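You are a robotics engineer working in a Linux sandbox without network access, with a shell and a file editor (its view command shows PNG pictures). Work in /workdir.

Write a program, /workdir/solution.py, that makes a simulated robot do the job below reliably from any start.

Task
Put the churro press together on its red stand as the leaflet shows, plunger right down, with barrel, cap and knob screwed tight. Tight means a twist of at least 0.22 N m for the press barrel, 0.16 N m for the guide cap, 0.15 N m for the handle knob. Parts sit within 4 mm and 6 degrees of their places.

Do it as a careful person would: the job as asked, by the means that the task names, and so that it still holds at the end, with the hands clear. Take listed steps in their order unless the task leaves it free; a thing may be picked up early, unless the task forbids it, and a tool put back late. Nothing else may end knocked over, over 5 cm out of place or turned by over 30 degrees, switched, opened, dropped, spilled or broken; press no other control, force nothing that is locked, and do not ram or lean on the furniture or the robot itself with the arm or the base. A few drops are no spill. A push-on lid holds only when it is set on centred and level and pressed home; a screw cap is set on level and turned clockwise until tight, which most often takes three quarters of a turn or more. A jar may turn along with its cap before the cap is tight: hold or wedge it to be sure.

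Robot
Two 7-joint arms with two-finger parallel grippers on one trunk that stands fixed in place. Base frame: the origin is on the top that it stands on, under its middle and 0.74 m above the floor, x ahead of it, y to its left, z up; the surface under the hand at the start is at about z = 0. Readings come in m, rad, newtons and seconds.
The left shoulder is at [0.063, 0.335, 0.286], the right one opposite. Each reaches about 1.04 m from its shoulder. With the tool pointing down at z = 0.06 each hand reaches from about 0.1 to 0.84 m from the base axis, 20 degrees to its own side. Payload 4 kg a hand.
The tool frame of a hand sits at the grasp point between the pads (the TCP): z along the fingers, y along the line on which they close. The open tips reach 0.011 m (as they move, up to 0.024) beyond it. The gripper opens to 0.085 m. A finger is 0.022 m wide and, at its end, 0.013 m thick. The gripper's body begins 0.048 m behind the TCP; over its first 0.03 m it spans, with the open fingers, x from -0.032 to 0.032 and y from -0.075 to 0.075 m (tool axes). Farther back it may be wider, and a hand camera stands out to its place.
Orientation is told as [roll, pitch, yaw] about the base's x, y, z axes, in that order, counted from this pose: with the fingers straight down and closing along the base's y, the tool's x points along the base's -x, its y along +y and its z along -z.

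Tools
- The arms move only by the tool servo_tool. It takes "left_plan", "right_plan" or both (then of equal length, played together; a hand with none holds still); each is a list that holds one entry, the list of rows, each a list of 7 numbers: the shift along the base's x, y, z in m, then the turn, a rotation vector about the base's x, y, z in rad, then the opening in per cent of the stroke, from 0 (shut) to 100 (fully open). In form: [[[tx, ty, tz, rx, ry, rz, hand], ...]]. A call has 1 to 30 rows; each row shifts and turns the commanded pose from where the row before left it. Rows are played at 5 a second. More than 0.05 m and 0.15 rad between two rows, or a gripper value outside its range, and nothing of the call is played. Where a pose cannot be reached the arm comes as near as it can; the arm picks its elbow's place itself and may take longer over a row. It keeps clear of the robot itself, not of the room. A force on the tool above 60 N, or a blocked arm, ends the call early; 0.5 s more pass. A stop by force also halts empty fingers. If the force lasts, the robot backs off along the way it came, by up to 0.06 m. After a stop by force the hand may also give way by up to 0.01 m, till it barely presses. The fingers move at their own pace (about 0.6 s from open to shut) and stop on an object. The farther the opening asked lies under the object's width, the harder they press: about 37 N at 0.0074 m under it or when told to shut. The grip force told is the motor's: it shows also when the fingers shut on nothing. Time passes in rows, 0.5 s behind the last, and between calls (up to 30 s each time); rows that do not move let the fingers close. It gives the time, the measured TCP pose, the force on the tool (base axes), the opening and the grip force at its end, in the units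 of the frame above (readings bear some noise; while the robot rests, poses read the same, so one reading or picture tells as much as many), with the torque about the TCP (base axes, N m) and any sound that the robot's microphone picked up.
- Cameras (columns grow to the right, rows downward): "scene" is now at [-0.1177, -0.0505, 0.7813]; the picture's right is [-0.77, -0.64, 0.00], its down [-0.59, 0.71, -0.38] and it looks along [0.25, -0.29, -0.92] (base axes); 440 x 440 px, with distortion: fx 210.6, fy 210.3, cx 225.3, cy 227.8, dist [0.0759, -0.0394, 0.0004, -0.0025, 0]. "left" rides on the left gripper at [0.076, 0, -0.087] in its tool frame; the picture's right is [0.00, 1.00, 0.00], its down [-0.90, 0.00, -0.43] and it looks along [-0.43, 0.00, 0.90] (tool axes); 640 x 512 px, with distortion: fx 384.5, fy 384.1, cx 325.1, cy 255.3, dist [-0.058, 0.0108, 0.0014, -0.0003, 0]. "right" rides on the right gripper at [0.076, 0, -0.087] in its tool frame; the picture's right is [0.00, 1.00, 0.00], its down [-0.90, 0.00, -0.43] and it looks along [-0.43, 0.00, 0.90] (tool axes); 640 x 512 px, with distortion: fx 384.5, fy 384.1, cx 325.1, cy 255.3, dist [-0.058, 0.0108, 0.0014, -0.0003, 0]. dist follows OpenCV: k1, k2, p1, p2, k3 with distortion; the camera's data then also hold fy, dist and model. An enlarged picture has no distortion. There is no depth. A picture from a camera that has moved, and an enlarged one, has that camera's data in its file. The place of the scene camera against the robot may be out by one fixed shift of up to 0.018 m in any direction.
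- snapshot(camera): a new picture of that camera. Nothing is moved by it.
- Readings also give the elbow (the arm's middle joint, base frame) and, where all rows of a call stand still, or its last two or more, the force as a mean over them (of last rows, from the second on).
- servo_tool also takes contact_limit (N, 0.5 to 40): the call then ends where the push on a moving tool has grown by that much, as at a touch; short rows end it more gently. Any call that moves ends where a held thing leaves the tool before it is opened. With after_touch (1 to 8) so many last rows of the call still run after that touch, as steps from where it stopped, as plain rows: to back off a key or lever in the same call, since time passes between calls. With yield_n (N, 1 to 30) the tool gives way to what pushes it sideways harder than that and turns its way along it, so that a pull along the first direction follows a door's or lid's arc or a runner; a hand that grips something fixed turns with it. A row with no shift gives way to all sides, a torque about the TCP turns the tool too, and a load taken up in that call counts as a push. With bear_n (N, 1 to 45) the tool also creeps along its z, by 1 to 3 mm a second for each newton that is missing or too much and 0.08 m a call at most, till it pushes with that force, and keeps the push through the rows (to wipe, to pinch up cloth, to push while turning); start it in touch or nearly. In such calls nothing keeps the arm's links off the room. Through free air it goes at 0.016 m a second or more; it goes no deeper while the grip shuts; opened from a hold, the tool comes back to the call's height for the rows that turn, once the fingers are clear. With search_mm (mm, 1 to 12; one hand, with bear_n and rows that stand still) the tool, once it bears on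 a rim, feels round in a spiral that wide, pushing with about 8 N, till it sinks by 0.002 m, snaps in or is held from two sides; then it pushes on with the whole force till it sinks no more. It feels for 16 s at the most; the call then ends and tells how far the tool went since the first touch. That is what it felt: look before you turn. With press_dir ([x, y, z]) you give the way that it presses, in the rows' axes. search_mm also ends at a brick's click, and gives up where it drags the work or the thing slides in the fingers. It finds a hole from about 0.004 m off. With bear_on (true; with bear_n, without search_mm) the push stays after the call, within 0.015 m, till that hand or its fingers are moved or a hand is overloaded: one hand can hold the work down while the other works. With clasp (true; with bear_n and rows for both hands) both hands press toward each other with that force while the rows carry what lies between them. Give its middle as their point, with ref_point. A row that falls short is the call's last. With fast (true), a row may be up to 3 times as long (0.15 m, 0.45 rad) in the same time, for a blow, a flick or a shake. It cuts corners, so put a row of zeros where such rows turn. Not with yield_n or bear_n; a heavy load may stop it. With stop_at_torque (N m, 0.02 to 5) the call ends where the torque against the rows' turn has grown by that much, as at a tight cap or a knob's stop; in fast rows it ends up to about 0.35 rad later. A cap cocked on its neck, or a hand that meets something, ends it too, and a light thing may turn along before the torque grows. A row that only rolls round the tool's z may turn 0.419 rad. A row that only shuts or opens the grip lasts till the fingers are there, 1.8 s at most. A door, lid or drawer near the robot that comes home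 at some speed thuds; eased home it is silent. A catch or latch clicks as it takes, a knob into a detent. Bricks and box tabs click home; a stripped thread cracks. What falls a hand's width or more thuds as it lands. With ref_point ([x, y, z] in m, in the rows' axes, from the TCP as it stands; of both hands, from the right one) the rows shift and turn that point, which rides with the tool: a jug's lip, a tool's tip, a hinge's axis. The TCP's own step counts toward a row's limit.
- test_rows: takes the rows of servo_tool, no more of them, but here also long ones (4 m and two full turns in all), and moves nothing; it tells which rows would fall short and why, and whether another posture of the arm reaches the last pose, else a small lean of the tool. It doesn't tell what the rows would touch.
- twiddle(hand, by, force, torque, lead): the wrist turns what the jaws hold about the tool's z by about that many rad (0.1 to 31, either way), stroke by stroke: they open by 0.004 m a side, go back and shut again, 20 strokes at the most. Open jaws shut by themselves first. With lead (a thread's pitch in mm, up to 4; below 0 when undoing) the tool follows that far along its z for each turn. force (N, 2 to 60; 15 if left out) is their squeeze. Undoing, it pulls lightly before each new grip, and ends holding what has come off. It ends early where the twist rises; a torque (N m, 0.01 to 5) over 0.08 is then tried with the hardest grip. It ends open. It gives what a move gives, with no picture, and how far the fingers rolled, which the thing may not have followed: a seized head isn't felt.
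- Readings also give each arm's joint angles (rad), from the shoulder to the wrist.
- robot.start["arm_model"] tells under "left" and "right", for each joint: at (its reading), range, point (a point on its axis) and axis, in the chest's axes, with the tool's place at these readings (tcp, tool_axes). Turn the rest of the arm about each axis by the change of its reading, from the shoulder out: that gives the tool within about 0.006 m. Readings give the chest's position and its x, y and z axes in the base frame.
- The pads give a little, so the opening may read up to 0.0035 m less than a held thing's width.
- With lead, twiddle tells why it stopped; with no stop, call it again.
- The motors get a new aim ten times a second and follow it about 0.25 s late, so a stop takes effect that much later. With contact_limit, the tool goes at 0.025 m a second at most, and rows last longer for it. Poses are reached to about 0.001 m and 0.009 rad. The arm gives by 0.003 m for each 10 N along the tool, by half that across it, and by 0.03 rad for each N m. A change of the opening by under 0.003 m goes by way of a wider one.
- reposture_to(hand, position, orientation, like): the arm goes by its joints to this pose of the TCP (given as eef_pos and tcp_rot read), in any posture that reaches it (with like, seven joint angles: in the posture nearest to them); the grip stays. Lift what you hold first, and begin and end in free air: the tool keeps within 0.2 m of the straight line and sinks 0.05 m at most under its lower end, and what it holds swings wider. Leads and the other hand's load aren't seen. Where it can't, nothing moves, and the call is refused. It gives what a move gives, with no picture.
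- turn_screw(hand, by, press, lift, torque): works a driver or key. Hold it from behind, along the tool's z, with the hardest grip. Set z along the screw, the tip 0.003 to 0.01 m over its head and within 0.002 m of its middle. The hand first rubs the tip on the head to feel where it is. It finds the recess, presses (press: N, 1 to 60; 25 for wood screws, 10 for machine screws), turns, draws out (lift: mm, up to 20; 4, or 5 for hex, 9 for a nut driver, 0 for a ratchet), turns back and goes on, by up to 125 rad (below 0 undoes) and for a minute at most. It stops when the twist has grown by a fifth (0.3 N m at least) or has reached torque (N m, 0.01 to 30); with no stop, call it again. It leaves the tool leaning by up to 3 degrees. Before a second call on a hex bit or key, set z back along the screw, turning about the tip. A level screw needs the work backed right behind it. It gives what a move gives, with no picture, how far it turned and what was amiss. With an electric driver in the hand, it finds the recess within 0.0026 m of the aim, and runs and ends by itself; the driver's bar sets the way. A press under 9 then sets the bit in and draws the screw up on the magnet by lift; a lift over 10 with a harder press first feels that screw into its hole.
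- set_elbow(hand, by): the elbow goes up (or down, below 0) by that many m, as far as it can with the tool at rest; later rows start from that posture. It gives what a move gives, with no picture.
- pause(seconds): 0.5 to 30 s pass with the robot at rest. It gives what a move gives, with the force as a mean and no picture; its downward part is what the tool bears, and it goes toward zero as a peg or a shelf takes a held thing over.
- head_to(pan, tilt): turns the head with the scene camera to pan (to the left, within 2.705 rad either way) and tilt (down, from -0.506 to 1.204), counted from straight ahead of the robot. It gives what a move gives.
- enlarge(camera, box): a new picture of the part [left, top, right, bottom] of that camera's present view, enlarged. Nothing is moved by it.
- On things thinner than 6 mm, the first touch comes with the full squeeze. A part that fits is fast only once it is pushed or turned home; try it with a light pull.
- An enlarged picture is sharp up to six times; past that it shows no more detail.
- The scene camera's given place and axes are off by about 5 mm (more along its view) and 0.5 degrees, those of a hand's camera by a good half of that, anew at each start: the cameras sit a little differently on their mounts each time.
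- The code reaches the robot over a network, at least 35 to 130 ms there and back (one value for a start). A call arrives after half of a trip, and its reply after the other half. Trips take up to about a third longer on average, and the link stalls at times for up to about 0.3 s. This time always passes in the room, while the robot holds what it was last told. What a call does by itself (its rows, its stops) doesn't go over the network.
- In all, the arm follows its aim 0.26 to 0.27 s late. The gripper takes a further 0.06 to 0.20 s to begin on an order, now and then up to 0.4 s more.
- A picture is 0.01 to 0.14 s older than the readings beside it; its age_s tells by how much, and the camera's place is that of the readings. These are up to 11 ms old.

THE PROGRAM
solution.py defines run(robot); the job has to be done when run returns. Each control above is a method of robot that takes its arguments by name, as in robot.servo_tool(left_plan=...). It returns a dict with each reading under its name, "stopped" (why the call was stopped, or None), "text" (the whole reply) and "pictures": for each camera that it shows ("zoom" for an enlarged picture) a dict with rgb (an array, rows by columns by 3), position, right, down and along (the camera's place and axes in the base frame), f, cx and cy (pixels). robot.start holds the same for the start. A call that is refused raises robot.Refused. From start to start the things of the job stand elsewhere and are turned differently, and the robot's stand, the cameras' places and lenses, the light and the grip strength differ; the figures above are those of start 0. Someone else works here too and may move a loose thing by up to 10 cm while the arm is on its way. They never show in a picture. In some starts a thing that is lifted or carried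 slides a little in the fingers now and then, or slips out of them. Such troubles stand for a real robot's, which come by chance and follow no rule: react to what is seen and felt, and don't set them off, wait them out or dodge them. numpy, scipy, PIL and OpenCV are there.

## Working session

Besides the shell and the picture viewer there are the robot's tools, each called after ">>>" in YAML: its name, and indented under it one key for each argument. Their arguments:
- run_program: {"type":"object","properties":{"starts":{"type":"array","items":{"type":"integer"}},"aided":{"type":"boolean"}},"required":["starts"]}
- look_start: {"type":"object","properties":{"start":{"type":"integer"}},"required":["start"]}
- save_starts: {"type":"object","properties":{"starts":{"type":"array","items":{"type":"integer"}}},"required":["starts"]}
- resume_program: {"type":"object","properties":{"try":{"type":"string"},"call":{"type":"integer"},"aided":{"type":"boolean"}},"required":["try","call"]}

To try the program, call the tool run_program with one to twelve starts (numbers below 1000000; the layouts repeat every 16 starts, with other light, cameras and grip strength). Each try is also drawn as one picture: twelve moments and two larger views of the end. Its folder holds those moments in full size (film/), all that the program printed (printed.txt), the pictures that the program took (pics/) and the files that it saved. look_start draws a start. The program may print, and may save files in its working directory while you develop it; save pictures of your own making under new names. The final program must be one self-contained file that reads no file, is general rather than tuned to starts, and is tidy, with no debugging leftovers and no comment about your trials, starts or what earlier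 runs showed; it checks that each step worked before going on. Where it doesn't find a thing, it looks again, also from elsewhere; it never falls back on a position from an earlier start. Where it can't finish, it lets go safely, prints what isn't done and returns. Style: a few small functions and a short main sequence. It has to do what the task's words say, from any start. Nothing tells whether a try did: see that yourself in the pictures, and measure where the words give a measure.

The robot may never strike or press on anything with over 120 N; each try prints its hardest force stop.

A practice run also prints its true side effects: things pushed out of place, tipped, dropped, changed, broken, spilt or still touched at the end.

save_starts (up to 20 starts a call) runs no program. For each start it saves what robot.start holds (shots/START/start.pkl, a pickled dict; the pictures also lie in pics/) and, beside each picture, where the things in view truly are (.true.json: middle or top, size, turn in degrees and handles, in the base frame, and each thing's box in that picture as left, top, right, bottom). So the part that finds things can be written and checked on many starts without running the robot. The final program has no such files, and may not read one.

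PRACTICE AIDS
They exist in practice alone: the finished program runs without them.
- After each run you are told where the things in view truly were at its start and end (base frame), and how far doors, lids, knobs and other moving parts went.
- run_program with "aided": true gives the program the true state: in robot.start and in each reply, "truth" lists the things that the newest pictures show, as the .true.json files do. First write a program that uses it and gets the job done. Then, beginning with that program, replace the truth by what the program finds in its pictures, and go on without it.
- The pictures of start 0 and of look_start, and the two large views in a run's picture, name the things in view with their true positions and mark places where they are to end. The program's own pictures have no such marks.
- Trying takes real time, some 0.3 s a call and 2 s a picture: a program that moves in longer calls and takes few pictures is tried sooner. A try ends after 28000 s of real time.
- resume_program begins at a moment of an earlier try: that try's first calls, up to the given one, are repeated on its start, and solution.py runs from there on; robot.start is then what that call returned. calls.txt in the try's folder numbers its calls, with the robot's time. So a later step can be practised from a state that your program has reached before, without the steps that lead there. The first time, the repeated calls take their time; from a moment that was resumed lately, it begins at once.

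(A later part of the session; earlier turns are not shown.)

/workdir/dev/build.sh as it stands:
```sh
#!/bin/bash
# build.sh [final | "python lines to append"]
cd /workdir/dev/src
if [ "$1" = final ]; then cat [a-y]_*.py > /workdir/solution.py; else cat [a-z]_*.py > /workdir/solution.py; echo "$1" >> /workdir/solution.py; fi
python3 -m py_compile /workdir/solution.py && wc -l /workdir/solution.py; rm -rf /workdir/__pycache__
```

```bash
cd /workdir; cat dev/src/c_arm.py dev/src/d_bench.py
```

```text
# ---------------------------------------------------------------- arms

STROKE = 0.085
BEHIND = 0.3  # the wrist and the elbow, however it swings, stay within this far behind the shoulder
FLIP = np.diag([-1.0, 1.0, -1.0])


def pointing(direction, lean=0.0):
    """Tool axes with the fingers down, the camera toward `direction` and the wrist leaning that way."""
    return spin(UP, direction) @ spin(Y, lean) @ np.diag([1.0, -1.0, -1.0])


class Arm:
    """One arm: its readings, its kinematics and its moves. Both arms share one dict of readings."""

    def __init__(self, robot, side, readings):
        self.robot, self.side, self.readings = robot, side, readings
        self.camera, self.opening = Camera(), STROKE
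        model, chain, joints = readings["arm_model"][side], np.eye(4), []
        chest = frame(readings["chest position"], np.array(readings["chest axes"]).T)
        for angle, point, axis in zip(model["at"], np.array(model["point"]), unit(np.array(model["axis"]))):
            joints.append((placed(chest @ chain, point), (chest @ chain)[:3, :3] @ axis))
            chain = chain @ turned(np.eye(4), spin(axis, -angle), point)
        self.upright = chest @ chain @ frame(model["tcp"], np.array(model["tool_axes"]).T)
        self.shoulder = np.append(joints[0][0][:2], joints[1][0][2])
        self.links = np.diff([joints[i][0][2] for i in (1, 3, 5)] + [self.upright[2, 3]])
        self.signs = np.sign([axis.sum() for _, axis in joints])
        self.limits = np.array(model["range"]).T

    @property
    def pose(self):
        axes = Rotation.from_euler("xyz", self.readings[f"{self.side}_tcp_rot"]).as_matrix() @ FLIP
        return frame(self.readings[f"{self.side}_eef_pos"], axes)

    @property
    def width(self):
        return self.readings[f"{self.side}_width"]

    def bearing(self, point):
        return heading(point - self.shoulder)

    def lookout(self, bearing, out, height):
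        return frame(self.shoulder * (1, 1, 0) + out * level(bearing) + height * UP, pointing(bearing))

    def posture(self, pose, margin=0.04):
        """The joint angles for this pose with the elbow on top, or None where it is out of reach."""
        upper, fore, hand = self.links
        wrist = pose[:3, 3] - hand * pose[:3, 2] - self.shoulder
        span = np.linalg.norm(wrist)
        if not upper - fore < span < upper + fore:
            return None
        elbow = np.arccos((span**2 - upper**2 - fore**2) / (2 * upper * fore))
        spread = np.arccos((upper**2 + span**2 - fore**2) / (2 * upper * span))
        if min(wrist[0], upper * np.cos(np.arccos(wrist[0] / span) + 0.85 * spread)) < -BEHIND:
            return None
        lift = np.arccos(wrist[2] / span) - spread
        rest = (spin(UP, heading(wrist)) @ spin(Y, lift + elbow)).T @ pose[:3, :3] @ self.upright[:3, :3].T
        roll, bend, twist = heading(rest[:, 2]), tilt(rest), np.arctan2(rest[2, 1], -rest[2, 0])
        if abs(roll) > 2.1:
            roll, bend, twist = roll + np.pi, -bend, twist + np.pi
        angles = wrap(np.array([heading(wrist), lift, 0, elbow, roll, bend, twist]) * self.signs)
        return angles if ((angles > self.limits[0] + margin) & (angles < self.limits[1] - margin)).all() else None

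    def can_follow(self, poses):
        """Whether the arm reaches these poses one after the other, without turning a joint over."""
        postures = [self.posture(pose) for pose in poses]
        return all(angles is not None for angles in postures) and (np.abs(np.diff(postures, axis=0)) < 1).all()

    def path(self, start, goal, shares):
        """Poses on the way from start to goal, swinging round the arm's own base."""
        ends = []
        for pose in (start, goal):
            out, bearing = pose[:3, 3] - self.shoulder, self.bearing(pose[:3, 3])
            ends.append((np.array([bearing, np.hypot(*out[:2]), out[2]]), spin(UP, -bearing) @ pose[:3, :3]))
        (a, axes), (b, last_axes) = ends
        turn, poses = turn_between(axes, last_axes), []
        for share in shares:
            bearing, out, rise = a + (b - a) * share
            place = self.shoulder + out * level(bearing) + rise * UP
            poses.append(frame(place, spin(UP, bearing) @ spin(turn, share) @ axes))
        return poses

    def call(self, tool, **arguments):
        reply = getattr(self.robot, tool)(**arguments)
        self.readings.update(reply)
        return reply

    def play(self, steps, **options):
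        """Plays steps of shift and turn; returns why they were stopped, or None."""
        rows = [[*map(float, step), float(100 * self.opening / STROKE)] for step in steps]
        for first in range(0, len(rows), 30):
            stopped = self.call("servo_tool", **{f"{self.side}_plan": [rows[first : first + 30]]}, **options)["stopped"]
            if stopped:
                return stopped
        return None

    def steps_to(self, goal, shares):
        poses = self.path(self.pose, goal, shares)
        return np.array([np.r_[b[:3, 3] - a[:3, 3], turn_between(a, b)] for a, b in zip(poses, poses[1:])])

    def move(self, goal, pace=(0.045, 0.14), **options):
        """A smooth move through free air; `pace` is the longest shift and turn of a row."""
        for _ in range(3):
            steps = np.linalg.norm(self.steps_to(goal, np.linspace(0, 1, 21)).reshape(-1, 2, 3), axis=-1)
            count = int(np.ceil((steps.max(0) / pace).max() * 20 * np.pi / 2 + 1e-6))
            steps = self.steps_to(goal, (1 - np.cos(np.linspace(0, np.pi, count + 1))) / 2)
            stopped = self.play(steps, **options)
            if stopped:
                raise Failed(f"a move was stopped: {stopped}")
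            off, askew = np.linalg.norm([goal[:3, 3] - self.pose[:3, 3], turn_between(self.pose, goal)], axis=1)
            if off < 0.004 and askew < 0.03:
                return
        raise Failed(f"the {self.side} hand does not reach {goal[:3, 3].round(3)}")

    def centre(self, goal, point=np.zeros(3)):
        """Small shifts till a point that rides with the tool is where the goal puts it."""
        for _ in range(4):
            error = placed(goal, point) - placed(self.pose, point)
            if np.linalg.norm(error * (1, 1, 0.3)) < 0.35 * MM:
                return
            self.play([np.r_[0.65 * error, 0, 0, 0]])

    def feel(self, shift, force, step=1.5 * MM):
        """A slow straight move that ends at a touch; returns whether it touched."""
        count = int(np.ceil(np.linalg.norm(shift) / step + 1e-6))
        return bool(self.play([np.r_[shift / count, 0, 0, 0]] * count, contact_limit=force))

    def grip(self, opening):
        self.opening = min(opening, STROKE)
        self.play(np.zeros((3, 6)))

    def load(self):
        """The upward force on the tool at rest."""
        return self.call("pause", seconds=1.0)[f"{self.side}_ft_force"][2]

    def swing(self, goal):
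        """Goes to a pose high in free air by the joints, which also sets the elbow back on top."""
        angles = self.posture(goal)
        if angles is None:
            raise Failed(f"the {self.side} hand does not reach {goal[:3, 3].round(3)}")
        turn = Rotation.from_matrix(goal[:3, :3] @ FLIP).as_euler("xyz")
        pose = {"position": goal[:3, 3].tolist(), "orientation": turn.tolist(), "like": angles.tolist()}
        try:
            stopped = self.call("reposture_to", hand=self.side, **pose)["stopped"]
        except self.robot.Refused:
            return self.move(goal)
        if stopped:
            raise Failed(f"a move was stopped: {stopped}")

    def look(self, fixed=()):
        self.play(np.zeros((1, 6)))
        picture = self.call("snapshot", camera=self.side)["pictures"][self.side]
        return View(picture, self.pose, self.width, self.camera, fixed)

# ---------------------------------------------------------------- the bench

HIGH = 0.40  # the hand is over everything at this height
ROOM = 0.02  # the gap that the hand keeps on its way
SURE = 0.27  # the least score at which a thing counts as seen
WIDEST = np.radians(100)  # the arm looks round this far to either side
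END_FOR_END = frame(0.115 * UP, FLIP)  # the barrel looks the same either way up
LOOSE = ("nozzle", "barrel", "plunger", "cap", "handle", "knob", "rest")
SLIDES = dict.fromkeys(("barrel", "plunger"), np.arange(0, 0.033, 0.008))  # long parts may slide and still be held


def raised(pose, share=1.0):
    return shifted(pose, share * max(HIGH - pose[2, 3], 0) * UP)


def slid(name, pose):
    return [shifted(pose, -slide * UP) for slide in SLIDES.get(name, [0])]


def clearance(tool, width, points, held=None):
    """The least gap, up to 0.05 m, from the hand and its load to the points; one to the table counts fourfold."""
    bodies, gaps = [(hand_shape(width), tool)], [0.05]
    if held:
        bodies += [(SHAPES[held[0]], pose) for pose in slid(held[0], tool @ held[1])]
    for shape, pose in bodies:
        corners = placed(pose, np.vstack([solid.corners for solid in shape]))
        near = points[((points > corners.min(0) - 0.05) & (points < corners.max(0) + 0.05)).all(1)]
        gaps += [4 * corners[:, 2].min(), distance(shape, pose, near).min(initial=1)]
    return min(gaps)


class Bench:
    """The two arms and what is known of the table: the loose things, the press so far and other clutter."""

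    def __init__(self, robot):
        readings = dict(robot.start)
        arms = [Arm(robot, side, readings) for side in ("left", "right")]
        self.hand, self.helper = arms if readings["pictures"]["scene"]["along"][1] > 0 else arms[::-1]
        self.loose, self.press, self.clutter, self.spots = {}, {}, np.zeros((0, 3)), []
        self.held = None  # the part's name and its pose in the tool's frame
        self.last_rest = np.eye(4)  # the pose in which the part in work was last picked up or put down
        self.blocked = []  # the grasps on the way to which the hand touched something
        self.way_back = []  # the poses by which the other hand leaves the press

    @property
    def stand(self):
        return self.press["stand"]

    def on_axis(self, height):
        return self.stand[:3, 3] + height * UP

    def look(self):
        return self.hand.look([(SHAPES[name], pose) for name, pose in self.press.items()])

    def things(self):
        bases = [("arm base", frame(arm.shoulder * (1, 1, 0))) for arm in (self.hand, self.helper)]
        return [*self.loose.items(), *self.press.items(), *bases]

    def points(self, *without):
        return np.vstack([placed(pose, SKINS[name]) for name, pose in self.things() if name not in without])

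    def route(self, goal):
        """The lowest way up, across and down that the arm can follow and that keeps clear of everything."""
        hand, points = self.hand, np.vstack([self.points(), self.clutter])

        def room(poses):
            if not hand.can_follow(poses):
                return -1
            return min(clearance(pose, max(hand.width, hand.opening), points, self.held) for pose in poses)

        def column(pose):
            return [shifted(pose, rise * UP) for rise in np.arange(0, max(HIGH - pose[2, 3], 0.01), 0.03)]

        ups, downs = column(hand.pose), column(goal)
        rooms = [[room([pose]) for pose in poses] for poses in (ups, downs)]
        enough, best, way = min(ROOM, *map(max, rooms)) - 0.003, -0.005, None
        for i, j in sorted(itertools.product(range(len(ups)), range(len(downs))), key=sum):
            if best < enough and best + 0.002 < min(rooms[0][i], rooms[1][j]):
                gap = room(hand.path(ups[i], downs[j], np.linspace(0, 1, 19)))
                if gap > best:
                    best, way = gap, [ups[i]] * (i > 0) + [downs[j]] * (j > 0) + [goal]
        return way

    def follow(self, way):
        for pose in way:
            self.hand.move(pose, (0.025, 0.1) if self.held else (0.045, 0.14))

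    def hoist(self, goal):
        """Goes straight up, across by the joints, and straight down to the goal."""
        self.follow([raised(self.hand.pose)])
        self.hand.swing(raised(goal))
        self.follow([goal])

    def travel(self, goal):
        way = self.route(goal)
        if way:
            self.follow(way)
        else:
            self.hoist(goal)

    def overlook(self, bearing, out):
        """Brings the open hand high over the table, with the elbow on top."""
        goal, self.hand.opening = self.hand.lookout(np.clip(bearing, -WIDEST, WIDEST), out, HIGH), STROKE
        if self.press:
            self.travel(goal)
        self.hand.swing(goal)


# ---------------------------------------------------------------- looking


def sweep(bench, out):
    """Pictures of the table all round the working arm; the farther out, the less they go toward the other arm."""
    hand, views = bench.hand, []
    bearings = np.radians(np.linspace(110, 150 * (out - 0.36) - 70, 6)) * np.sign(hand.shoulder[1])
    bench.overlook(bearings[0], out)
    for bearing in bearings:
        hand.move(hand.lookout(bearing, out, HIGH))
        views.append(bench.look())
    return views


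def close_views(bench, place):
    """Pictures of a place from three sides, from as near as the hand safely gets."""
    hand, points, views = bench.hand, np.vstack([bench.points(), bench.clutter]), []
    for turn in (1.2, 0, -1.2):
        direction = hand.bearing(place) + turn
        for height, back in itertools.product(np.arange(0.2, HIGH + 0.01, 0.05), (0.06, 0.12)):
            pose = frame(place * (1, 1, 0) + back * level(direction) + height * UP, pointing(direction))
            usable = height > place[2] + 0.1 and abs(hand.bearing(pose[:3, 3])) < WIDEST and hand.can_follow([pose])
            if usable and clearance(pose, STROKE, points) > 2 * ROOM:
                bench.travel(pose)
                views.append(bench.look())
                break
    return views


def measure_stand(bench, views):
    """Finds the stand, then measures it and the camera's mount together in close pictures."""
    hand, mount_slack = bench.hand, [3 * MM] * 3 + [0.006] * 3
    plate, sure = find("stand", views, hand.shoulder + 0.1 * X, 0.5)
    if sure < SURE / 2:
        return False
    tries = []
    for quarter in range(4):
        pose = turned(plate, spin(UP, quarter * np.pi / 2), placed(plate, SHAPES["stand"][0].middle))
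        hand.camera.mount = np.eye(4)
        pose, support = fit("stand", pose, views, reaches=(12, 5, 4, 3, 2), mount_slack=mount_slack)
        tries.append((best_views(support), pose, hand.camera.mount))
    _, pose, hand.camera.mount = max(tries, key=lambda item: item[0])
    bearing = hand.bearing(pose[:3, 3])
    hand.move(frame(pose[:3, 3] + HIGH * UP, pointing(bearing + 1.4)))
    for turn in (1.4, 0, -1.4):
        hand.move(frame(pose[:3, 3] + 0.23 * UP, pointing(bearing + turn)))
        views.append(hand.look())
    hand.move(frame(pose[:3, 3] + HIGH * UP, pointing(bearing)))
    pose, support = fit("stand", pose, views, reaches=(16, 5, 4, 3, 2, 2, 1.5), mount_slack=mount_slack)
    if support[-3:].min() > 0.4:
        bench.press["stand"] = pose
    return bool(bench.press)


def survey(bench):
    """Parks the other arm, then finds the stand, the loose things and the clutter round them."""
    for out, swap in ((0.36, False), (0.46, False), (0.36, True)):
        if swap:
            bench.hand, bench.helper = bench.helper, bench.hand
        bench.helper.swing(bench.helper.lookout(0, 0.36, HIGH))
        views = sweep(bench, out)
        if measure_stand(bench, views):
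            break
    else:
        raise Failed("the stand was not found")
    for name in LOOSE:
        pose, sure = find(name, views[:-3], bench.stand[:3, 3], 0.4)
        if sure > SURE:
            bench.loose[name] = resting(name, [pose], views[:-3])[0]
    known = [(SHAPES[name], pose) for name, pose in bench.things()]
    bench.clutter, bench.spots = (mapped(views, known, bench.stand[:3, 3]) for mapped in (clutter, level_spots))


def update(bench, views):
    """Follows the standing things in new pictures; returns the names of those that were seen."""
    seen = set()
    for name, pose in bench.loose.items():
        if max(view.shows(placed(pose, SKINS[name])).mean() for view in views) < 0.5:
            continue
        found, sure = judged(name, pose, views)
        if sure < SURE:
            found, sure = find(name, views, pose[:3, 3], 0.14)
        if sure > SURE:
            bench.loose[name] = found
            seen.add(name)
    return seen


def search(bench, part):
    """Looks all round for a part that may lie anyhow or be lodged on the press, and measures it from close by."""
    name, attitudes = part.name, standing(part.name) + fallen(part.name)
    lodged = [shifted(pose, z * UP) for pose in standing(name) for z in np.arange(part.rest, part.entry + 0.004, 0.007)]

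    def guesses(views, centre, radius):
        on_table = candidates(name, attitudes, views, coloured_tiles(name, views, centre, radius), 8)
        return on_table + candidates(name, lodged, views, [bench.on_axis(0)], 3)

    bench.loose.pop(name, None)
    for out in (0.36, 0.46, 0.56, 0.31, 0.41, 0.51):
        views = sweep(bench, out)
        update(bench, views)
        rough, sure = resting(name, guesses(views, bench.on_axis(0), 0.5), views)
        if sure > SURE / 2:
            middle = placed(rough, SKINS[name]).mean(0)
            views = close_views(bench, middle) or views
            pose, sure = resting(name, [rough, *guesses(views, middle, 0.04)], views)
            if sure < 1.6 * SURE:
                others = candidates(name, propped(name), views, [middle * (1, 1, 0)], 8)
                other, surer = best_of(name, others, views, ANYHOW)
                pose, sure = (other, surer) if surer > sure + 0.06 else (pose, sure)
            if sure > 1.2 * SURE:
                ends = [pose, pose @ END_FOR_END] if name == "barrel" else [pose]
                stood = bench.last_rest[:3, 3] * (1, 1, 0)  # a toppled barrel has its foot nearer to here
                bench.loose[name] = min(ends, key=lambda end: np.linalg.norm(end[:3, 3] - stood))
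                return
    raise Lost(f"the {name} is nowhere to be seen")


def seen_again(bench, name):
    """Looks for a thing from over its last place."""
    hand, place = bench.hand, bench.loose[name][:3, 3]
    bench.overlook(hand.bearing(place), np.clip(np.linalg.norm((place - hand.shoulder)[:2]) + 0.08, 0.28, 0.46))
    return name in update(bench, [bench.look()])
```

```bash
cd /workdir; cat dev/src/e_job.py
```

```text
# ---------------------------------------------------------------- picking up


@dataclass
class Part:
    """A part's sizes in m; its heights on the press are those of its foot over the table."""

    name: str
    width: float  # between the fingers
    grip: float  # the fingertips stay this far over its foot
    entry: float  # below this height it may touch the press
    rest: float  # it is let go at this height
    home: float  # it belongs at this height
    twist: float = 0.0  # it is tightened with this many N m
    pitch: float = 0.0
    leeway: float = 0.0025  # a touch this near to its rest means that it is in
    spread: tuple = (-0.005, 0.003)  # the shut fingers may read this much under and over its width

    @property
    def approach(self):
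        """The height at which it is brought over the press."""
        return self.entry + 0.025 + max(SLIDES.get(self.name, [0]))


NOZZLE = Part("nozzle", 0.0454, 0.037, 0.096, 0.0595, 0.057)
BARREL = Part("barrel", 0.054, 0.080, 0.106, 0.095, 0.090, 0.35, 0.002)
PLUNGER = Part("plunger", 0.012, 0.109, 0.205, 0.106, 0.106, leeway=0.06)
CAP = Part("cap", 0.038, 0.0145, 0.271, 0.202, 0.197, 0.26, 0.002)
HANDLE = Part("handle", 0.022, 0.003, 0.271, 0.244, 0.244)
KNOB = Part("knob", 0.0296, 0.010, 0.271, 0.269, 0.263, 0.24, 0.001)
PLAY = 0.018  # the open fingers are this much wider than the part
HOVER = 0.07 * UP
LEANS = np.radians([0, 8, 16, 22, 28, 34, 40, 46])


def grasp_pose(part, foot, direction, lean=0.0):
    """The tool's pose that has an upright part's axis between the pads, and the tips as low as they may go."""
    axes, aside = pointing(direction, lean), 9 * MM * np.sin(lean) * np.cos(lean)
    height = part.grip + 6 * MM * np.cos(lean) + (11 * MM - abs(aside)) * abs(np.sin(lean))
    return frame(foot + height * UP - axes @ (aside, 0, reach_of_tips(part.width) - 6 * MM), axes)


def over_press(bench, hold, height, direction):
    """The tool's pose that has the held part upright on the press's axis, with the camera toward `direction`."""
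    tool = inverse(hold)
    return frame(bench.on_axis(height), spin(UP, direction - heading(tool[:3, 1]) - np.pi / 2)) @ tool


def setting_direction(bench, part, hold, gap):
    """The side from which the arm can lower the held part on the press with this gap round the hand, or None."""
    hand, points = bench.hand, bench.points(part.name)
    heights = np.linspace(part.rest, max(part.rest + HOVER[2], part.approach), 3)
    for turn in sorted(np.arange(-2.4, 2.5, 0.4), key=lambda turn: abs(turn - 0.8 * (part is HANDLE))):
        direction = hand.bearing(bench.on_axis(0)) + turn
        poses = [over_press(bench, hold, height, direction) for height in heights]
        if hand.can_follow(poses) and min(clearance(pose, part.width + PLAY, points) for pose in poses) > gap:
            return direction
    return None


def clear_above(part, tool, points):
    """Whether the open hand keeps off the points on its way straight down to this pose."""
    return all(
        clearance(shifted(tool, rise * UP), part.width + PLAY, points) > MM + min(rise / 10, 0.005)
        for rise in np.arange(0, HIGH - tool[2, 3], 0.025)
    )


def grasps(hand, part, pose):
    """All the ways to grip a standing part that the arm reaches, each with a cost for its awkwardness."""
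    front = heading(pose[:3, :3].T @ level(hand.bearing(pose[:3, 3])))
    directions = (0, np.pi) if part is HANDLE else front + np.radians(np.arange(0, 360, 15))
    for direction, lean in itertools.product(directions, LEANS):
        grasp = pose @ grasp_pose(part, np.zeros(3), direction, lean)
        angles = hand.posture(grasp)
        if angles is not None and abs(angles[6]) < 2.4 and hand.can_follow([shifted(grasp, HOVER)]):
            yield 0.008 * (lean + lean**2) + 0.002 * angles[6] ** 2, grasp


def choose_grasp(bench, part):
    """The grasp with the most room round it, of those in which the arm can also set the part on the press, or None."""
    pose, points, press = bench.loose[part.name], bench.points(part.name), bench.points("arm base", *bench.loose)
    best, choice = -1, None
    for cost, grasp in sorted(grasps(bench.hand, part, pose), key=lambda option: option[0]):
        if tilt(pose) > 0.3 or best > 0.021 - cost:
            break
        poses = [shifted(grasp, share * HOVER) for share in (0, 0.5, 1)]
        room, soft = (min(clearance(p, part.width + PLAY, near) for p in poses) for near in (points, bench.clutter))
        merit = min(room, 0.015) + 0.4 * np.clip(soft, -0.01, 0.015) - cost
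        if room > MM and merit > best and differs(grasp, bench.blocked) and clear_above(part, grasp, press):
            if setting_direction(bench, part, inverse(grasp) @ pose, MM) is not None:
                best, choice = merit, grasp
    return choice


def check_grip(bench, part):
    if not part.spread[0] < bench.hand.width - part.width < part.spread[1]:
        raise Failed(f"the fingers are {bench.hand.width / MM:.0f} mm apart, so the {part.name} is not held properly")


def measure_hold(bench, part):
    """Measures how the part sits in the fingers now."""
    check_grip(bench, part)
    view = bench.look()
    axes, pose = view.tool[:3, :3], view.tool @ bench.held[1]
    swing = np.cross(axes.T, pose[:3, 3] - view.tool[:3, 3]).T
    slack = np.block([[axes, swing], [np.zeros((3, 3)), axes]]) * (0.002, 0.0005, 0.002, 0.01, 0.05, 0.01)
    fits = [fit(part.name, pose, [view], slack, (5, 4, 3, 2, 2))]
    angles = (0,) if fits[0][1][0] > 0.55 else (0, -0.13, 0.13, -0.28, 0.28, -0.5, 0.5)
    for angle, guess in itertools.product(angles, slid(part.name, pose)):
        swung = turned(guess, spin(axes[:, 1], angle), view.tool[:3, 3])
        fits.append(fit(part.name, swung, [view], slack, (36, 12, 6, 5, 4, 3, 2, 2)))
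    found, support = max(fits, key=lambda item: item[1][0] - 0.2 * np.linalg.norm(turn_between(pose, item[0])))
    if support[0] > SURE:
        bench.held = part.name, inverse(view.tool) @ found


def grab(bench, part, grasp):
    """Checks from just above that the part is still there, then goes down and shuts the fingers on it."""
    hand, name = bench.hand, part.name
    pose, sure = judged(name, bench.loose[name], [bench.look()])
    if sure < SURE and tilt(pose) < 0.3:
        raise Failed(f"the {name} is no longer where it was seen")
    if sure < SURE / 2:  # the slanted hand may hide a lying part, which has just been measured from all sides
        pose = bench.loose[name]
    grasp, bench.last_rest = pose @ inverse(bench.loose[name]) @ grasp, pose
    hand.move(shifted(grasp, HOVER * 0.9))
    if hand.feel(grasp[:3, 3] - hand.pose[:3, 3], 4, 5 * MM):
        bench.blocked.append(grasp)
        raise Failed(f"the hand touched something on its way down to the {name}")
    hand.centre(grasp)
    hand.grip(0)
    check_grip(bench, part)
    hold = inverse(hand.pose) @ pose
    bench.held = name, shifted(hold, -Y * placed(hold, part.grip * UP)[1])
    del bench.loose[name]


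def lift(bench):
    """Lifts the held part, first drawing it aside by touch where the press or an arm's base is in its way."""
    hand, (name, hold) = bench.hand, bench.held

    def room(aside, points):
        tools = [shifted(hand.pose, aside + rise * UP) for rise in np.arange(0.02, 0.11, 0.01)]
        gaps = [distance(SHAPES[name], tool @ hold, points).min() for tool in tools]
        return min(*gaps, clearance(tools[0], hand.width, points) + 0.003)

    if room(0, bench.points(*bench.loose)) < 0.002:
        asides = [0.025 * level(angle) for angle in np.radians(range(0, 360, 30))]
        reached = [aside for aside in asides if hand.can_follow([shifted(hand.pose, aside + HOVER)])]
        points = np.vstack([bench.points(), bench.clutter])
        hand.feel(max(reached, key=lambda aside: room(aside, points), default=0) + 0.008 * UP, 6)
    hand.move(shifted(hand.pose, HOVER), (0.02, 0.1))


def pick(bench, part, grasp):
    bench.hand.opening = part.width + PLAY
    bench.travel(shifted(grasp, HOVER))
    grab(bench, part, grasp)
    measure_hold(bench, part)
    lift(bench)


def let_go(bench, part):
    """Opens the fingers and lifts the hand clear."""
    hand = bench.hand
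    hand.grip(hand.opening or max(hand.width, part.width) + PLAY)
    bench.held = None
    hand.move(shifted(hand.pose, np.clip(HIGH - hand.pose[2, 3], 0, HOVER[2]) * UP), (0.02, 0.1))


def put_down(bench, part, pose):
    """Lowers the held part by touch into this pose on the table and lets go."""
    hand, goal = bench.hand, pose @ inverse(bench.held[1])
    bench.travel(shifted(goal, HOVER))
    hand.feel(goal[:3, 3] - hand.pose[:3, 3] - 0.006 * UP, 4, 2 * MM)
    bench.last_rest = pose
    let_go(bench, part)


@contextlib.contextmanager
def recovering(bench, part):
    """Reports trouble and frees the hand for a new attempt: a part still held goes back to where it last rested."""
    try:
        yield
    except Failed as trouble:
        print(f"{part.name}: {trouble}")
        free_hand(bench, part)


def free_hand(bench, part):
    bench.hand.load()
    if bench.held and bench.hand.width > 0.003:
        put_down(bench, part, bench.last_rest)
    else:
        let_go(bench, part)


# ---------------------------------------------------------------- standing a fallen part up

# For a fallen part: its width between the fingers, the points (mm) to hold it at, and the tilts to let it go in.
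TURNING = {
    "nozzle": (0.0528, [(0, 0, 34), (0, 0, 30)], (0, 63, 75, 104)),
    "barrel": (0.054, [(0, 0, z) for z in (90, 25, 57, 105, 10)], (0, 90)),
    "plunger": (0.012, [(0, 0, z) for z in (85, 65, 105, 45, 125, 28, 145)], (0, 97)),
    "cap": (0.0628, [(0, 0, 10), (0, 0, 14)], (0, 20, 40, 55, 65, 90)),
    "handle": (0.022, [(0, 0, 12), (40, 0, 12), (-40, 0, 12)], (0,)),
    "knob": (0.0296, [(0, 0, 19), (0, 0, 15)], (0, 67, 80, 90)),
}
SLANTS = np.radians(np.arange(-65, 66, 5))
ROLLS = np.radians([0, 12, -12, 24, -24, 36, -36])  # the hand may also come from the side of a lying part


def underside(part, axes):
    """How far the hand, open or shut on the part, reaches down from its grasp point, with 2 mm to spare."""
    corners = [solid.corners for width in (part.width, part.width + PLAY) for solid in hand_shape(width)]
    return 2 * MM - (np.vstack(corners) @ axes[2]).min()


def turning_grasps(part, pose, tipped):
    """Grasps on the part, each with the tool's slant at which the part is then tipped that much; gentlest first."""
    found, lying, turn = [], 0.3 < tilt(pose) < np.pi - 0.3, tilt(pose) - tipped
    along, tips = heading(pose[:3, 2 if lying else 0]), reach_of_tips(part.width)
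    asides = np.radians(np.arange(0, 360, 180 if lying and turn else 30))
    for aside, slant, swing, roll in itertools.product(asides, SLANTS, {turn, -turn}, ROLLS if lying else [0]):
        axes, end = spin(pose[:3, 2], roll) @ pointing(along + aside, slant), slant + swing
        if abs(end) < 1.25 and abs(tilt(pointing(0, end) @ axes.T @ pose[:3, :3]) - tipped) < 0.1:
            cost = max(abs(slant), abs(end)) + 2 * abs(roll) + (lying or part.name == "handle") * 2 * abs(np.sin(aside))
            low = underside(part, axes)
            for rank, point in enumerate(placed(pose, MM * np.array(TURNING[part.name][1]))):
                most = min(0.016, tips + (point[2] - low) / max(-axes[2, 2], 0.01))
                for past in {most, 0.005} if most > 0.005 else ():  # how far the fingertips reach past the point
                    grasp = frame(point - (tips - past) * axes[:, 2], axes)
                    found.append((cost + 0.1 * rank + 100 * (most - past), grasp, end))
    return [option[1:] for option in sorted(found, key=lambda option: option[0])]


def free_from_above(bench, part, tool, points):
    reached = bench.hand.can_follow([raised(tool, share) for share in (0, 0.2, 0.5, 1)])
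    return reached and differs(tool, bench.blocked) and clear_above(part, tool, points)


def free_place(bench, part, attitude, hold):
    """A free spot for the part in this attitude, where the hand can let go of it and, if it lies, take it again."""
    hand, points = bench.hand, np.vstack([bench.points(part.name), bench.clutter])
    onward = turning_grasps(part, attitude, 0)[:6] if tilt(attitude) > 0.3 else []
    room = np.array([np.linalg.norm((points - spot)[:, :2], axis=1).min() for spot in bench.spots])
    merit = np.minimum(room, 0.09) - 0.3 * np.abs(np.linalg.norm((bench.spots - hand.shoulder)[:, :2], axis=1) - 0.36)
    spots = [bench.spots[i] for i in np.argsort(-merit) if room[i] > 0.05]
    turns = np.radians([90, -90, 60, -60, 120, -120, 30, -30, 150, -150, 0, 180])
    for spot, turn in itertools.product(spots, turns):
        move = frame(spot, spin(UP, hand.bearing(spot) + turn))
        goal = move @ attitude
        if (
            abs(hand.bearing(spot)) < WIDEST
            and free_from_above(bench, part, goal @ inverse(hold), points)
            and distance(SHAPES[part.name], goal, points).min() > ROOM
            and (not onward or any(free_from_above(bench, part, move @ grasp, points) for grasp, _ in onward))
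        ):
            return goal
    return None


def plan_turn(bench, part):
    """A grasp on the part, and the most upright pose on a free spot into which that grasp can bring it."""
    pose, tilts = bench.loose[part.name], np.radians(TURNING[part.name][2])
    obstacles = np.vstack([bench.points(), bench.clutter]), bench.points()
    for points, tipped in itertools.product(obstacles, (*tilts, tilt(pose))):
        for grasp, end in turning_grasps(part, pose, tipped):
            hold = inverse(grasp) @ pose
            attitude = laid(part.name, pointing(0, end) @ hold[:3, :3])
            last = attitude @ inverse(hold)
            if last[2, 3] > underside(part, last[:3, :3]) - MM and free_from_above(bench, part, grasp, points):
                shuts = clearance(grasp, part.width, bench.points(part.name)) > MM
                goal = free_place(bench, part, attitude, hold) if shuts else None
                if goal is not None:
                    return grasp, goal
    raise Failed(f"there is no room to grip the {part.name}")


def stand_up(bench, part):
    """Brings a part that cannot go on the press as it lies to a free spot, as upright as one grasp allows."""
    width, points, _ = TURNING[part.name]
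    part = replace(part, width=width, grip=points[0][2] * MM, spread=(0.003 - width, 0.01))
    grasp, goal = plan_turn(bench, part)
    bench.hand.opening = part.width + PLAY
    bench.hoist(shifted(grasp, HOVER))
    grab(bench, part, grasp)
    lift(bench)
    bench.hoist(shifted(goal @ inverse(bench.held[1]), HOVER))
    put_down(bench, part, goal)


# ---------------------------------------------------------------- setting on


def foot_height(bench):
    return (bench.hand.pose @ bench.held[1])[2, 3]


def lower(bench, part):
    """Lowers the held part till it touches; returns whether it is down in its place."""
    bench.hand.feel((part.rest - 0.003 - foot_height(bench)) * UP, 4)
    check_grip(bench, part)
    if foot_height(bench) > part.rest + part.leeway:
        measure_hold(bench, part)
    return foot_height(bench) < part.rest + part.leeway


def feel_for_hole(bench):
    bench.hand.play(np.zeros((3, 6)), bear_n=6, search_mm=4, press_dir=[0, 0, -1])
    bench.hand.play([np.r_[1.5 * MM * UP, 0, 0, 0]])


def turn_pushing(bench, turns):
    """Turns the held part about its axis under a light push, so that it sinks where the square or thread lines up."""
    hand = bench.hand
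    pivot = (hand.pose @ bench.held[1])[:3, 3] - hand.pose[:3, 3]
    hand.play([np.r_[0, 0, 0, turn * UP] for turn in turns], bear_n=4, press_dir=[0, 0, -1], ref_point=pivot.tolist())
    hand.play([np.r_[1.5 * MM * UP, 0, 0, 0]])


def caught(bench, free_load):
    """Starts the knob on its thread; if it has taken, a small lift brings the plunger and the handle along."""
    turn_pushing(bench, [0.08] * 5 + [-0.08] * 5)
    bench.hand.play([np.r_[1.5 * MM * UP, 0, 0, 0]] * 2)
    heavier = bench.hand.load() < free_load - 0.7
    return lower(bench, KNOB) and heavier


def set_on(bench, part):
    """Carries the held part over the press and lowers it into its place by touch."""
    hand = bench.hand
    for _ in range(3):
        directions = (setting_direction(bench, part, bench.held[1], gap) for gap in (MM, -1.5 * MM))
        direction = next((direction for direction in directions if direction is not None), None)
        if direction is None:
            raise Failed(f"the {part.name} sits too crooked in the fingers")
        bench.travel(over_press(bench, bench.held[1], part.approach, direction))
        measure_hold(bench, part)
        hand.move(over_press(bench, bench.held[1], part.approach, direction), (0.01, 0.05))
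        goal, free_load = over_press(bench, bench.held[1], part.entry + 0.005, direction), hand.load()
        if not hand.feel(goal[:3, 3] - hand.pose[:3, 3], 4, 3 * MM):
            hand.centre(goal, bench.held[1][:3, 3])
        for attempt in range(4):
            if lower(bench, part) and (part is not KNOB or caught(bench, free_load)):
                return
            if part is HANDLE and attempt % 2 == 0 and foot_height(bench) < part.entry - 0.005:
                turn_pushing(bench, [0.055 if attempt else -0.055] * 30)
            elif attempt < 3:
                feel_for_hole(bench)
        short = foot_height(bench) - part.rest
        hand.move(shifted(hand.pose, (part.approach - foot_height(bench)) * UP), (0.01, 0.05))
    raise Failed(f"the {part.name} does not go into its place; it stops {short / MM:.0f} mm over it")


def clear_of_post(bench):
    """Turns the seated handle away from where the other hand is going to block it."""
    hand, bearing = bench.hand, bench.hand.bearing(bench.on_axis(0))
    wanted = bearing + wrap(heading(bench.stand[:3, 0]) - 0.6 - bearing, np.pi)
    turn = wrap(wanted - heading(hand.pose[:3, 0]))
    hand.play([np.r_[MM * UP, 0, 0, 0]])
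    hand.move(turned(hand.pose, spin(UP, turn), bench.on_axis(0)), (0.01, 0.08))
    lower(bench, HANDLE)


def seen_in_place(bench, part, height, direction=0.0):
    """Looks at the press from above, then from the sides; returns whether the part sits level on it at this height."""
    hand, name = bench.hand, part.name
    pose, slack = frame(bench.on_axis(height), spin(UP, direction)), np.diag([0.0005, 0.0005, 0.003, 0.02, 0.02, 0.1])
    hand.opening = STROKE
    for turn in (0, -1.2, 1.2):
        bench.press[name] = pose
        bench.travel(shifted(grasp_pose(part, pose[:3, 3], hand.bearing(pose[:3, 3]) + turn), HOVER))
        del bench.press[name]
        found, support = fit(name, pose, [bench.look()], slack, (8, 6, 4, 3, 2, 2))
        level_and_down = np.linalg.norm((found - pose)[:3, 3]) < 0.003 and tilt(found) < np.radians(4)
        if level_and_down and support[0] > (0.2 if part is PLUNGER else 0.4):
            bench.press[name] = found
            return True
    return False


def put_in(bench, part):
    """Picks a part up and sets it on the press, starting afresh where it has moved, slips or will not go in."""
    name, direction = part.name, 0.0
    for attempt in range(10):
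        with recovering(bench, part):
            if attempt > 1 or name not in bench.loose or not seen_again(bench, name):
                search(bench, part)
            grasp = choose_grasp(bench, part)
            if grasp is None:
                stand_up(bench, part)
                continue
            pick(bench, part, grasp)
            set_on(bench, part)
            if part is HANDLE:
                clear_of_post(bench)
            direction = heading((bench.hand.pose @ bench.held[1])[:3, 0])
            let_go(bench, part)
        if name not in bench.loose and seen_in_place(bench, part, part.rest if part.twist else part.home, direction):
            return
    raise Failed(f"the {name} could not be put in")


# ---------------------------------------------------------------- screwing


def screw(bench, part):
    """Turns a part down stroke by stroke; returns True when it is tight and False where it only spins."""
    hand, bearing, rolled = bench.hand, bench.hand.bearing(bench.on_axis(0)), 0.0
    needed = 2 * np.pi * (part.rest - part.home) / part.pitch
    hand.opening = part.width + 0.012
    hand.move(shifted(grasp_pose(part, bench.on_axis(part.rest), bearing + 1.3), HOVER))
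    while rolled < needed + 16:
        height = max(part.rest - part.pitch * rolled / (2 * np.pi), part.home)
        grasp = grasp_pose(part, bench.on_axis(height), bearing + 1.3)
        hand.move(grasp, (0.02, 0.35), fast=True)
        hand.centre(grasp)
        reply = hand.call("twiddle", hand=hand.side, by=2.6, force=22, torque=part.twist, lead=part.pitch / MM)
        rolled += reply["fingers rolled"]
        if reply["stopped"]:
            break
    let_go(bench, part)
    if reply["stopped"] and ("torque asked" not in reply["stopped"] or rolled < 0.6 * needed):
        raise Failed(f"the {part.name} jammed after {rolled:.0f} rad: {reply['stopped']}")
    return bool(reply["stopped"])


def block_handle(bench):
    """Sets the other hand's shut fingers in the way of the handle, where the leaflet has it end."""
    helper = bench.helper
    end = bench.stand[:3, 1] * np.sign(bench.stand[:3, 1] @ (helper.shoulder - bench.on_axis(0)))
    ahead = np.cross(end, UP)
    along = unit(-0.82 * end - 0.57 * ahead - 0.17 * UP)
    across = unit(np.cross(along, UP))
    tip = bench.on_axis(HANDLE.home + 0.01) + 0.0445 * end + 0.021 * ahead
    post = frame(tip - reach_of_tips(0) * along, np.c_[np.cross(across, along), across, along])
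    helper.grip(0)
    helper.swing(shifted(post, -0.22 * along))
    bench.way_back = [shifted(post, -0.22 * along)]
    helper.move(shifted(post, -0.04 * along))
    if helper.feel(post[:3, 3] - helper.pose[:3, 3], 5, 4 * MM):
        raise Failed("the other hand met something on its way to the handle")
    helper.centre(post)


def withdraw_helper(bench):
    while bench.way_back:
        bench.helper.move(bench.way_back.pop())


def tighten(bench, part):
    if part is KNOB:
        block_handle(bench)
    tight = screw(bench, part)
    withdraw_helper(bench)
    if tight and not seen_in_place(bench, part, part.home):
        raise Failed(f"the {part.name} is not seen screwed down")
    return tight


# ---------------------------------------------------------------- the job


def install(bench, part):
    """Puts a part in and tightens it. One that only spins is set on afresh, the barrel the other way up."""
    for _ in range(3):
        put_in(bench, part)
        if not part.twist or tighten(bench, part):
            return
        bench.loose[part.name] = bench.press.pop(part.name)
        if part is BARREL:
            bench.loose[part.name] = frame(bench.on_axis(part.home)) @ END_FOR_END
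            with recovering(bench, part):
                stand_up(bench, part)
    raise Failed(f"the {part.name} spins without coming tight")


def run(robot):
    bench, to_do = Bench(robot), [NOZZLE, BARREL, PLUNGER, CAP, HANDLE, KNOB]
    try:
        survey(bench)
        while to_do:
            install(bench, to_do[0])
            to_do.pop(0)
        if not seen_in_place(bench, HANDLE, HANDLE.home, heading(bench.stand[:3, 1])):
            print("not done: the handle is not seen right down and across the stand")
    except (Failed, Lost, robot.Refused) as trouble:
        print(f"not done: {', '.join(part.name for part in to_do)} ({trouble})")
        for step in (withdraw_helper, lambda bench: to_do and free_hand(bench, to_do[0])):
            with contextlib.suppress(Failed, robot.Refused):
                step(bench)
```

```bash
cd /workdir; cat dev/src/z_dev.py; cat dev/brief.sh
```

```text
# ---- development only
import pickle as _pk, time as _tm, traceback as _tb
_LOG, _NOTES = [], []
_NAMES={'star nozzle':'nozzle','press barrel':'barrel','plunger':'plunger','guide cap':'cap','cross handle':'handle','handle knob':'knob','nozzle rest':'rest'}
class _Rec:
    def __init__(s, robot): s.r=robot; s.start=robot.start; s.Refused=robot.Refused; s.last=robot.start
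    def __getattr__(s, name):
        def f(**k):
            if name=='servo_tool' and _DROP and _B[0].held and _DROP.get(_B[0].held[0],-1)>=0 and 'right_plan' in k and 'bear_n' not in k:
                rows=k['right_plan'][0]; n=_B[0].held[0]
                for i,row in enumerate(rows):
                    _DROP[n]-=np.linalg.norm(row[:3])
                    if _DROP[n]<0:
                        w=min(100,(_B[0].hand.width+0.006)/0.085*100)
                        k['right_plan']=[rows[:max(i-1,0)]+[x[:6]+[w] for x in rows[max(i-1,0):i+2]]+[[0]*6+[w]]*2]; k.pop('contact_limit',0)
                        if TOPPLE:
                            a=np.cross(UP,_B[0].hand.pose[:3,0]); a=unit(a)*0.12*np.sign(np.sin(_DROP[n]*1e6)); k['right_plan']=[rows[:i+1]+[[0,0,0,*a,0]]*6+[[0]*6+[0]]*2+[[0]*6+[min(100,w+45)]]*6+[[0,0,0.01,*-a,min(100,w+45)]]*6]
                        s.r.servo_tool(**k); r=dict(s.r.servo_tool(right_plan=[[[0,0,0,0,0,0,0]]*4])); r['stopped']='forced drop'
                        _LOG.append((name,k,r)); s.last=r; _note('DROP',n,r['right_eef_pos'],r['right_width']); return r
            try: r=getattr(s.r,name)(**k)
            except s.r.Refused as e: _note('REFUSED',name,str(e)[:200]); raise
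            _LOG.append((name,k,dict(r))); s.last=r
            extra=[l[:170] for l in r['text'].split('\n') if not l.startswith(('left_','right_','chest','head','time_s','right joints','left joints','truth','stops so','fingers rolled','strokes','stopped:')) and name!='snapshot']
            if extra or name=='pause' or name=='twiddle' or 'contact_limit' in k or 'bear_n' in k:
                h='left' if 'left_plan' in k else 'right'
                _note('   .',name,{a:b for a,b in k.items() if a in('contact_limit','bear_n','search_mm')},r.get('fingers rolled',''),np.round(np.array(r[h+'_eef_pos'])*1e3,1),'F',r[h+'_ft_force'],'w',r[h+'_width'],r['stopped'] if name=='twiddle' else '',[e.replace('the force on the tool changed by as much as was asked','TOUCH').split('; the commanded')[0] for e in extra])
            return r
        return f
def _note(*a):
    _NOTES.append(f"{len(_LOG):4d} {_R[0].last.get('time_s',0):6.1f} "+' '.join(str(x) for x in a))
def _truth(name):
    for n,k,r in _LOG[::-1]:
        if n=='snapshot':
            for t in r.get('truth',[]):
                if _NAMES.get(t['name'])==name: return {a:b for a,b in t.items() if a in('centre','foot_top_z','yaw','tilt','tipped','lean','leans')}
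            return None
def _p(pose): return f"{np.round(pose[:3,3]*1e3,1)} ax {np.round(np.degrees(pose[:2,2]),1)} yaw {np.degrees(heading(pose[:3,0])):.0f}"
def _wrap(name, after):
    f=globals()[name]
    def g(*a,**k):
        r=f(*a,**k); after(r,*a,**k); return r
    globals()[name]=g
_R=[None]; _B=[None]; _FITS=[]
def _fitlog(r,name,pose,views,*a,**k): _FITS.append(r[1].round(2)[-3:].tolist())
_wrap('fit',_fitlog)
_wrap('survey',lambda r,b:(_note('stand',_p(b.stand),'mount',np.round(b.hand.camera.mount[:3,3]*1e3,1),'found',list(b.loose),'cpu',round(_tm.process_time())),_LOG.append(('mount',{},{'mount':b.hand.camera.mount,'stand':b.stand}))))
_wrap('search',lambda r,b,p:_note('search',p.name,_p(b.loose[p.name]),'tilt',round(np.degrees(tilt(b.loose[p.name]))),'mid',np.round(placed(b.loose[p.name],(SKINS[p.name].min(0)+SKINS[p.name].max(0))/2)*1e3),_truth(p.name)))
_wrap('best_of',lambda r,name,*a:_note('find',name,round(r[1],2),(_p(r[0]),round(np.degrees(tilt(r[0])))) if r[0] is not None else None))
_wrap('choose_grasp',lambda r,b,p:_note('no direct grasp',p.name) if r is None else _note('== grasp',p.name,_p(b.loose[p.name]),'slant',round(np.degrees(np.arccos(min(1,-r[2,2])))),'lean',round(np.degrees(np.arcsin(np.clip(-r[:3,0]@b.loose[p.name][:3,2],-1,1)))),'turn',round(np.degrees(wrap(heading(r[:3,0])-b.hand.bearing(b.loose[p.name][:3,3])))),'room',round(1e3*clearance(r,p.width+PLAY,b.points(p.name))),round(1e3*clearance(r,p.width+PLAY,b.clutter))))
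_wrap('plan_turn',lambda r,b,p:_note('== turn',p.name,'from tilt',round(np.degrees(tilt(b.loose[p.name]))),'slant',round(180-np.degrees(tilt(r[0]))),'to',_p(r[1]),'tilt',round(np.degrees(tilt(r[1]))),'end slant',round(180-np.degrees(tilt(r[1]@inverse(b.loose[p.name])@r[0]))),'cpu',round(_tm.process_time())))
_wrap('grab',lambda r,b,p,g:_note('grabbed',p.name,b.hand.width))
_mh=measure_hold
def measure_hold(b,p):
    before=b.held[1]; _mh(b,p); d=b.held[1]
    _LOG.append(('hold',{},{'name':p.name,'before':before,'after':d,'press':dict(b.press)}))
    g=(p.grip+0.008)*UP
    _note('hold',p.name,'moved',np.round((placed(d,g)-placed(before,g))*1e3,1),np.round(np.degrees(turn_between(before,d)),1),'sup',_FITS[-2:],'w',b.hand.width,_p(b.hand.pose@d),_truth(p.name))
_wrap('lower',lambda r,b,p:_note('lower',p.name,r,_p(b.hand.pose@b.held[1]),'off',np.round(((b.hand.pose@b.held[1])[:2,3]-b.stand[:2,3])*1e3,1)))
_wrap('seen_in_place',lambda r,b,p,*a:(_note('placed',p.name,r,_FITS[-1],_p(b.press[p.name]) if r else '',_truth(p.name)),_LOG.append(('placed',{},{'name':p.name,'press':dict(b.press)}))))
_sc=screw
def screw(b,p):
    n=len(_LOG)
    try: return _sc(b,p)
    finally: _note('screwed',p.name,round(sum(r.get('fingers rolled',0) for _,_,r in _LOG[n:]),1))
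_wrap('caught',lambda r,b,f:_note('caught',r,f))
_jd=judged
def judged(name,pose,views,*a):
    r=_jd(name,pose,views,*a)
    if name=='barrel' and tilt(r[0])>1 and r[1]>0.25:
        for v in views:
            q=placed(r[0],SKINS[name]); q=q[v.shows(q)]
            if len(q)>100: _note('tint',np.median(sample(v.tint,v.project(q)[None])[0],axis=0).round(2))
    if len(views)==1 and views[0].tool[2,3]<0.39 and r[1]>0.15: _note('close',name,round(r[1],2),_FITS[-1],'moved',np.round((r[0]-pose)[:2,3]*1e3,1),_p(r[0]),_truth(name))
    return r
SPAN=(0.05,0.2); ONRING=0; TOPPLE=False; UPTO=9; _DROP={}; DROPS=(); WRONG_END=False
_se=search
def search(b,p):
    global WRONG_END
    _se(b,p)
    if WRONG_END and p is BARREL and abs(tilt(b.loose['barrel'])-1.57)<0.3: WRONG_END=False; b.loose['barrel']=b.loose['barrel']@END_FOR_END; _note('flipped on purpose')
_sv=survey
def survey(b):
    _B[0]=b; _sv(b); rng=np.random.default_rng(int(abs(b.hand.camera.mount[:3,3]).sum()*1e7))
    for p in (NOZZLE,BARREL,PLUNGER,CAP,HANDLE,KNOB):
        if p.name in DROPS and p.name in b.loose: _DROP[p.name]=rng.uniform(0.02,0.06) if TOPPLE else rng.uniform(*SPAN)
_tg=tighten
def tighten(b,p):
    return True if DROPS and p is KNOB else _tg(b,p)
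_so=set_on
def set_on(b,p):
    global ONRING
    if ONRING and p is NOZZLE:
        ONRING-=1; rng=np.random.default_rng(int(b.hand.readings['time_s']*10)); h=b.hand; br=h.bearing(b.on_axis(0))
        up=over_press(b,b.held[1],0.16,br+rng.uniform(-1,1)); b.travel(up); c=b.on_axis(0.185)
        for _ in range(50):
            a=rng.uniform(0.9,1.25)*rng.choice([-1,1]); t=turned(up,spin(up[:3,1],a),c); low=shifted(t,np.r_[rng.uniform(-.01,.01,2),-0.048])
            if h.can_follow([up,turned(up,spin(up[:3,1],a/2),c),t,low]) and clearance(low,0.07,b.points())>0.004: break
        h.move(t); h.move(low); h.grip(0.075); h.move(shifted(low,0.08*UP)); h.move(shifted(up,0.03*UP)); h.grip(0); _note('DROP on ring',round(np.degrees(a)))
        raise Failed('forced drop')
    _so(b,p)
_in=install
def install(b,p):
    if [NOZZLE,BARREL,PLUNGER,CAP,HANDLE,KNOB].index(p)<=UPTO: _in(b,p)
_run=run
def run(robot):
    global print
    _R[0]=_Rec(robot); import builtins
    def print(*a): _note('PRINT',*a); builtins.print(*[str(x)[:70] for x in a]) if 'forced' not in a[0] else 0
    np.set_printoptions(suppress=True)
    try: _run(_R[0])
    except Exception: print(_tb.format_exc()[-150:]); _note(_tb.format_exc())
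    _note('min elbow x',min(r['right_elbow'][0] for _,_,r in _LOG if 'right_elbow' in r))
    _note('end cpu',round(_tm.process_time()))
    open('notes.txt','w').write('\n'.join(_NOTES)+'\n'); _pk.dump(_LOG,open('log.pkl','wb'))
RESUME=None  # (run, index of the part in work, index of the last part to do)
_run2=run
def run(robot):
    global survey, install
    if RESUME:
        st=_pk.load(open(f'/workdir/dev/resume_{RESUME[0]}.pkl','rb')); parts=[NOZZLE,BARREL,PLUNGER,CAP,HANDLE,KNOB]; inst=install
        class R:
            start={**st['start'],**{k:v for k,v in robot.start.items() if v is not None},'pictures':{'scene':{'along':[0,-1,0]}}}; Refused=robot.Refused
            def __getattr__(s,n): return getattr(robot,n)
        def survey(b):
            _B[0]=b; b.press={'stand':st['stand']}; b.loose,b.clutter,b.spots=st['loose'],st['clutter'],st['spots']; b.hand.camera.mount,b.hand.camera.wood=st['mount'],st['wood']
            _LOG.append(('mount',{},{'mount':b.hand.camera.mount,'stand':b.stand}))
            for p in parts[:RESUME[1]]: b.loose.pop(p.name); b.press[p.name]=frame(b.on_axis(p.home))
            b.last_rest=b.loose.pop(parts[RESUME[1]].name); b.hand.load()
        def install(b,p):
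            if RESUME[1]<=parts.index(p)<=RESUME[2]: inst(b,p)
        return _run2(R())
    _run2(robot)
#!/bin/bash
# brief.sh RUNGLOB LINES
for d in /workdir/runs/$1; do basename $d; grep -E "DROP|PRINT|0 search |== turn|contact_limit.: 6|Error" $d/notes.txt | grep -v -E "handle is not seen|forced drop" | sed -E 's/\[[^]]*\] ax \[[^]]*\] yaw [-0-9]+//; s/None//; s/a move was stopped: stopped//; s/\(right hand\)//; s/the held thing left the tool.*/LEFT/; s/^ *([0-9]+) +[0-9.]+/\1/' | cut -c1-130 | head -${2:-14}; done
```

```bash
cd /workdir; dev/build.sh; tail -3 solution.py; ls runs | tail -3; df -h /workdir | tail -1
```

```text
1614 /workdir/solution.py
        return _run2(R())
    _run2(robot)

036_start193
036_start194
036_start195
/dev/vda        252G   11G   72G  13% /
```

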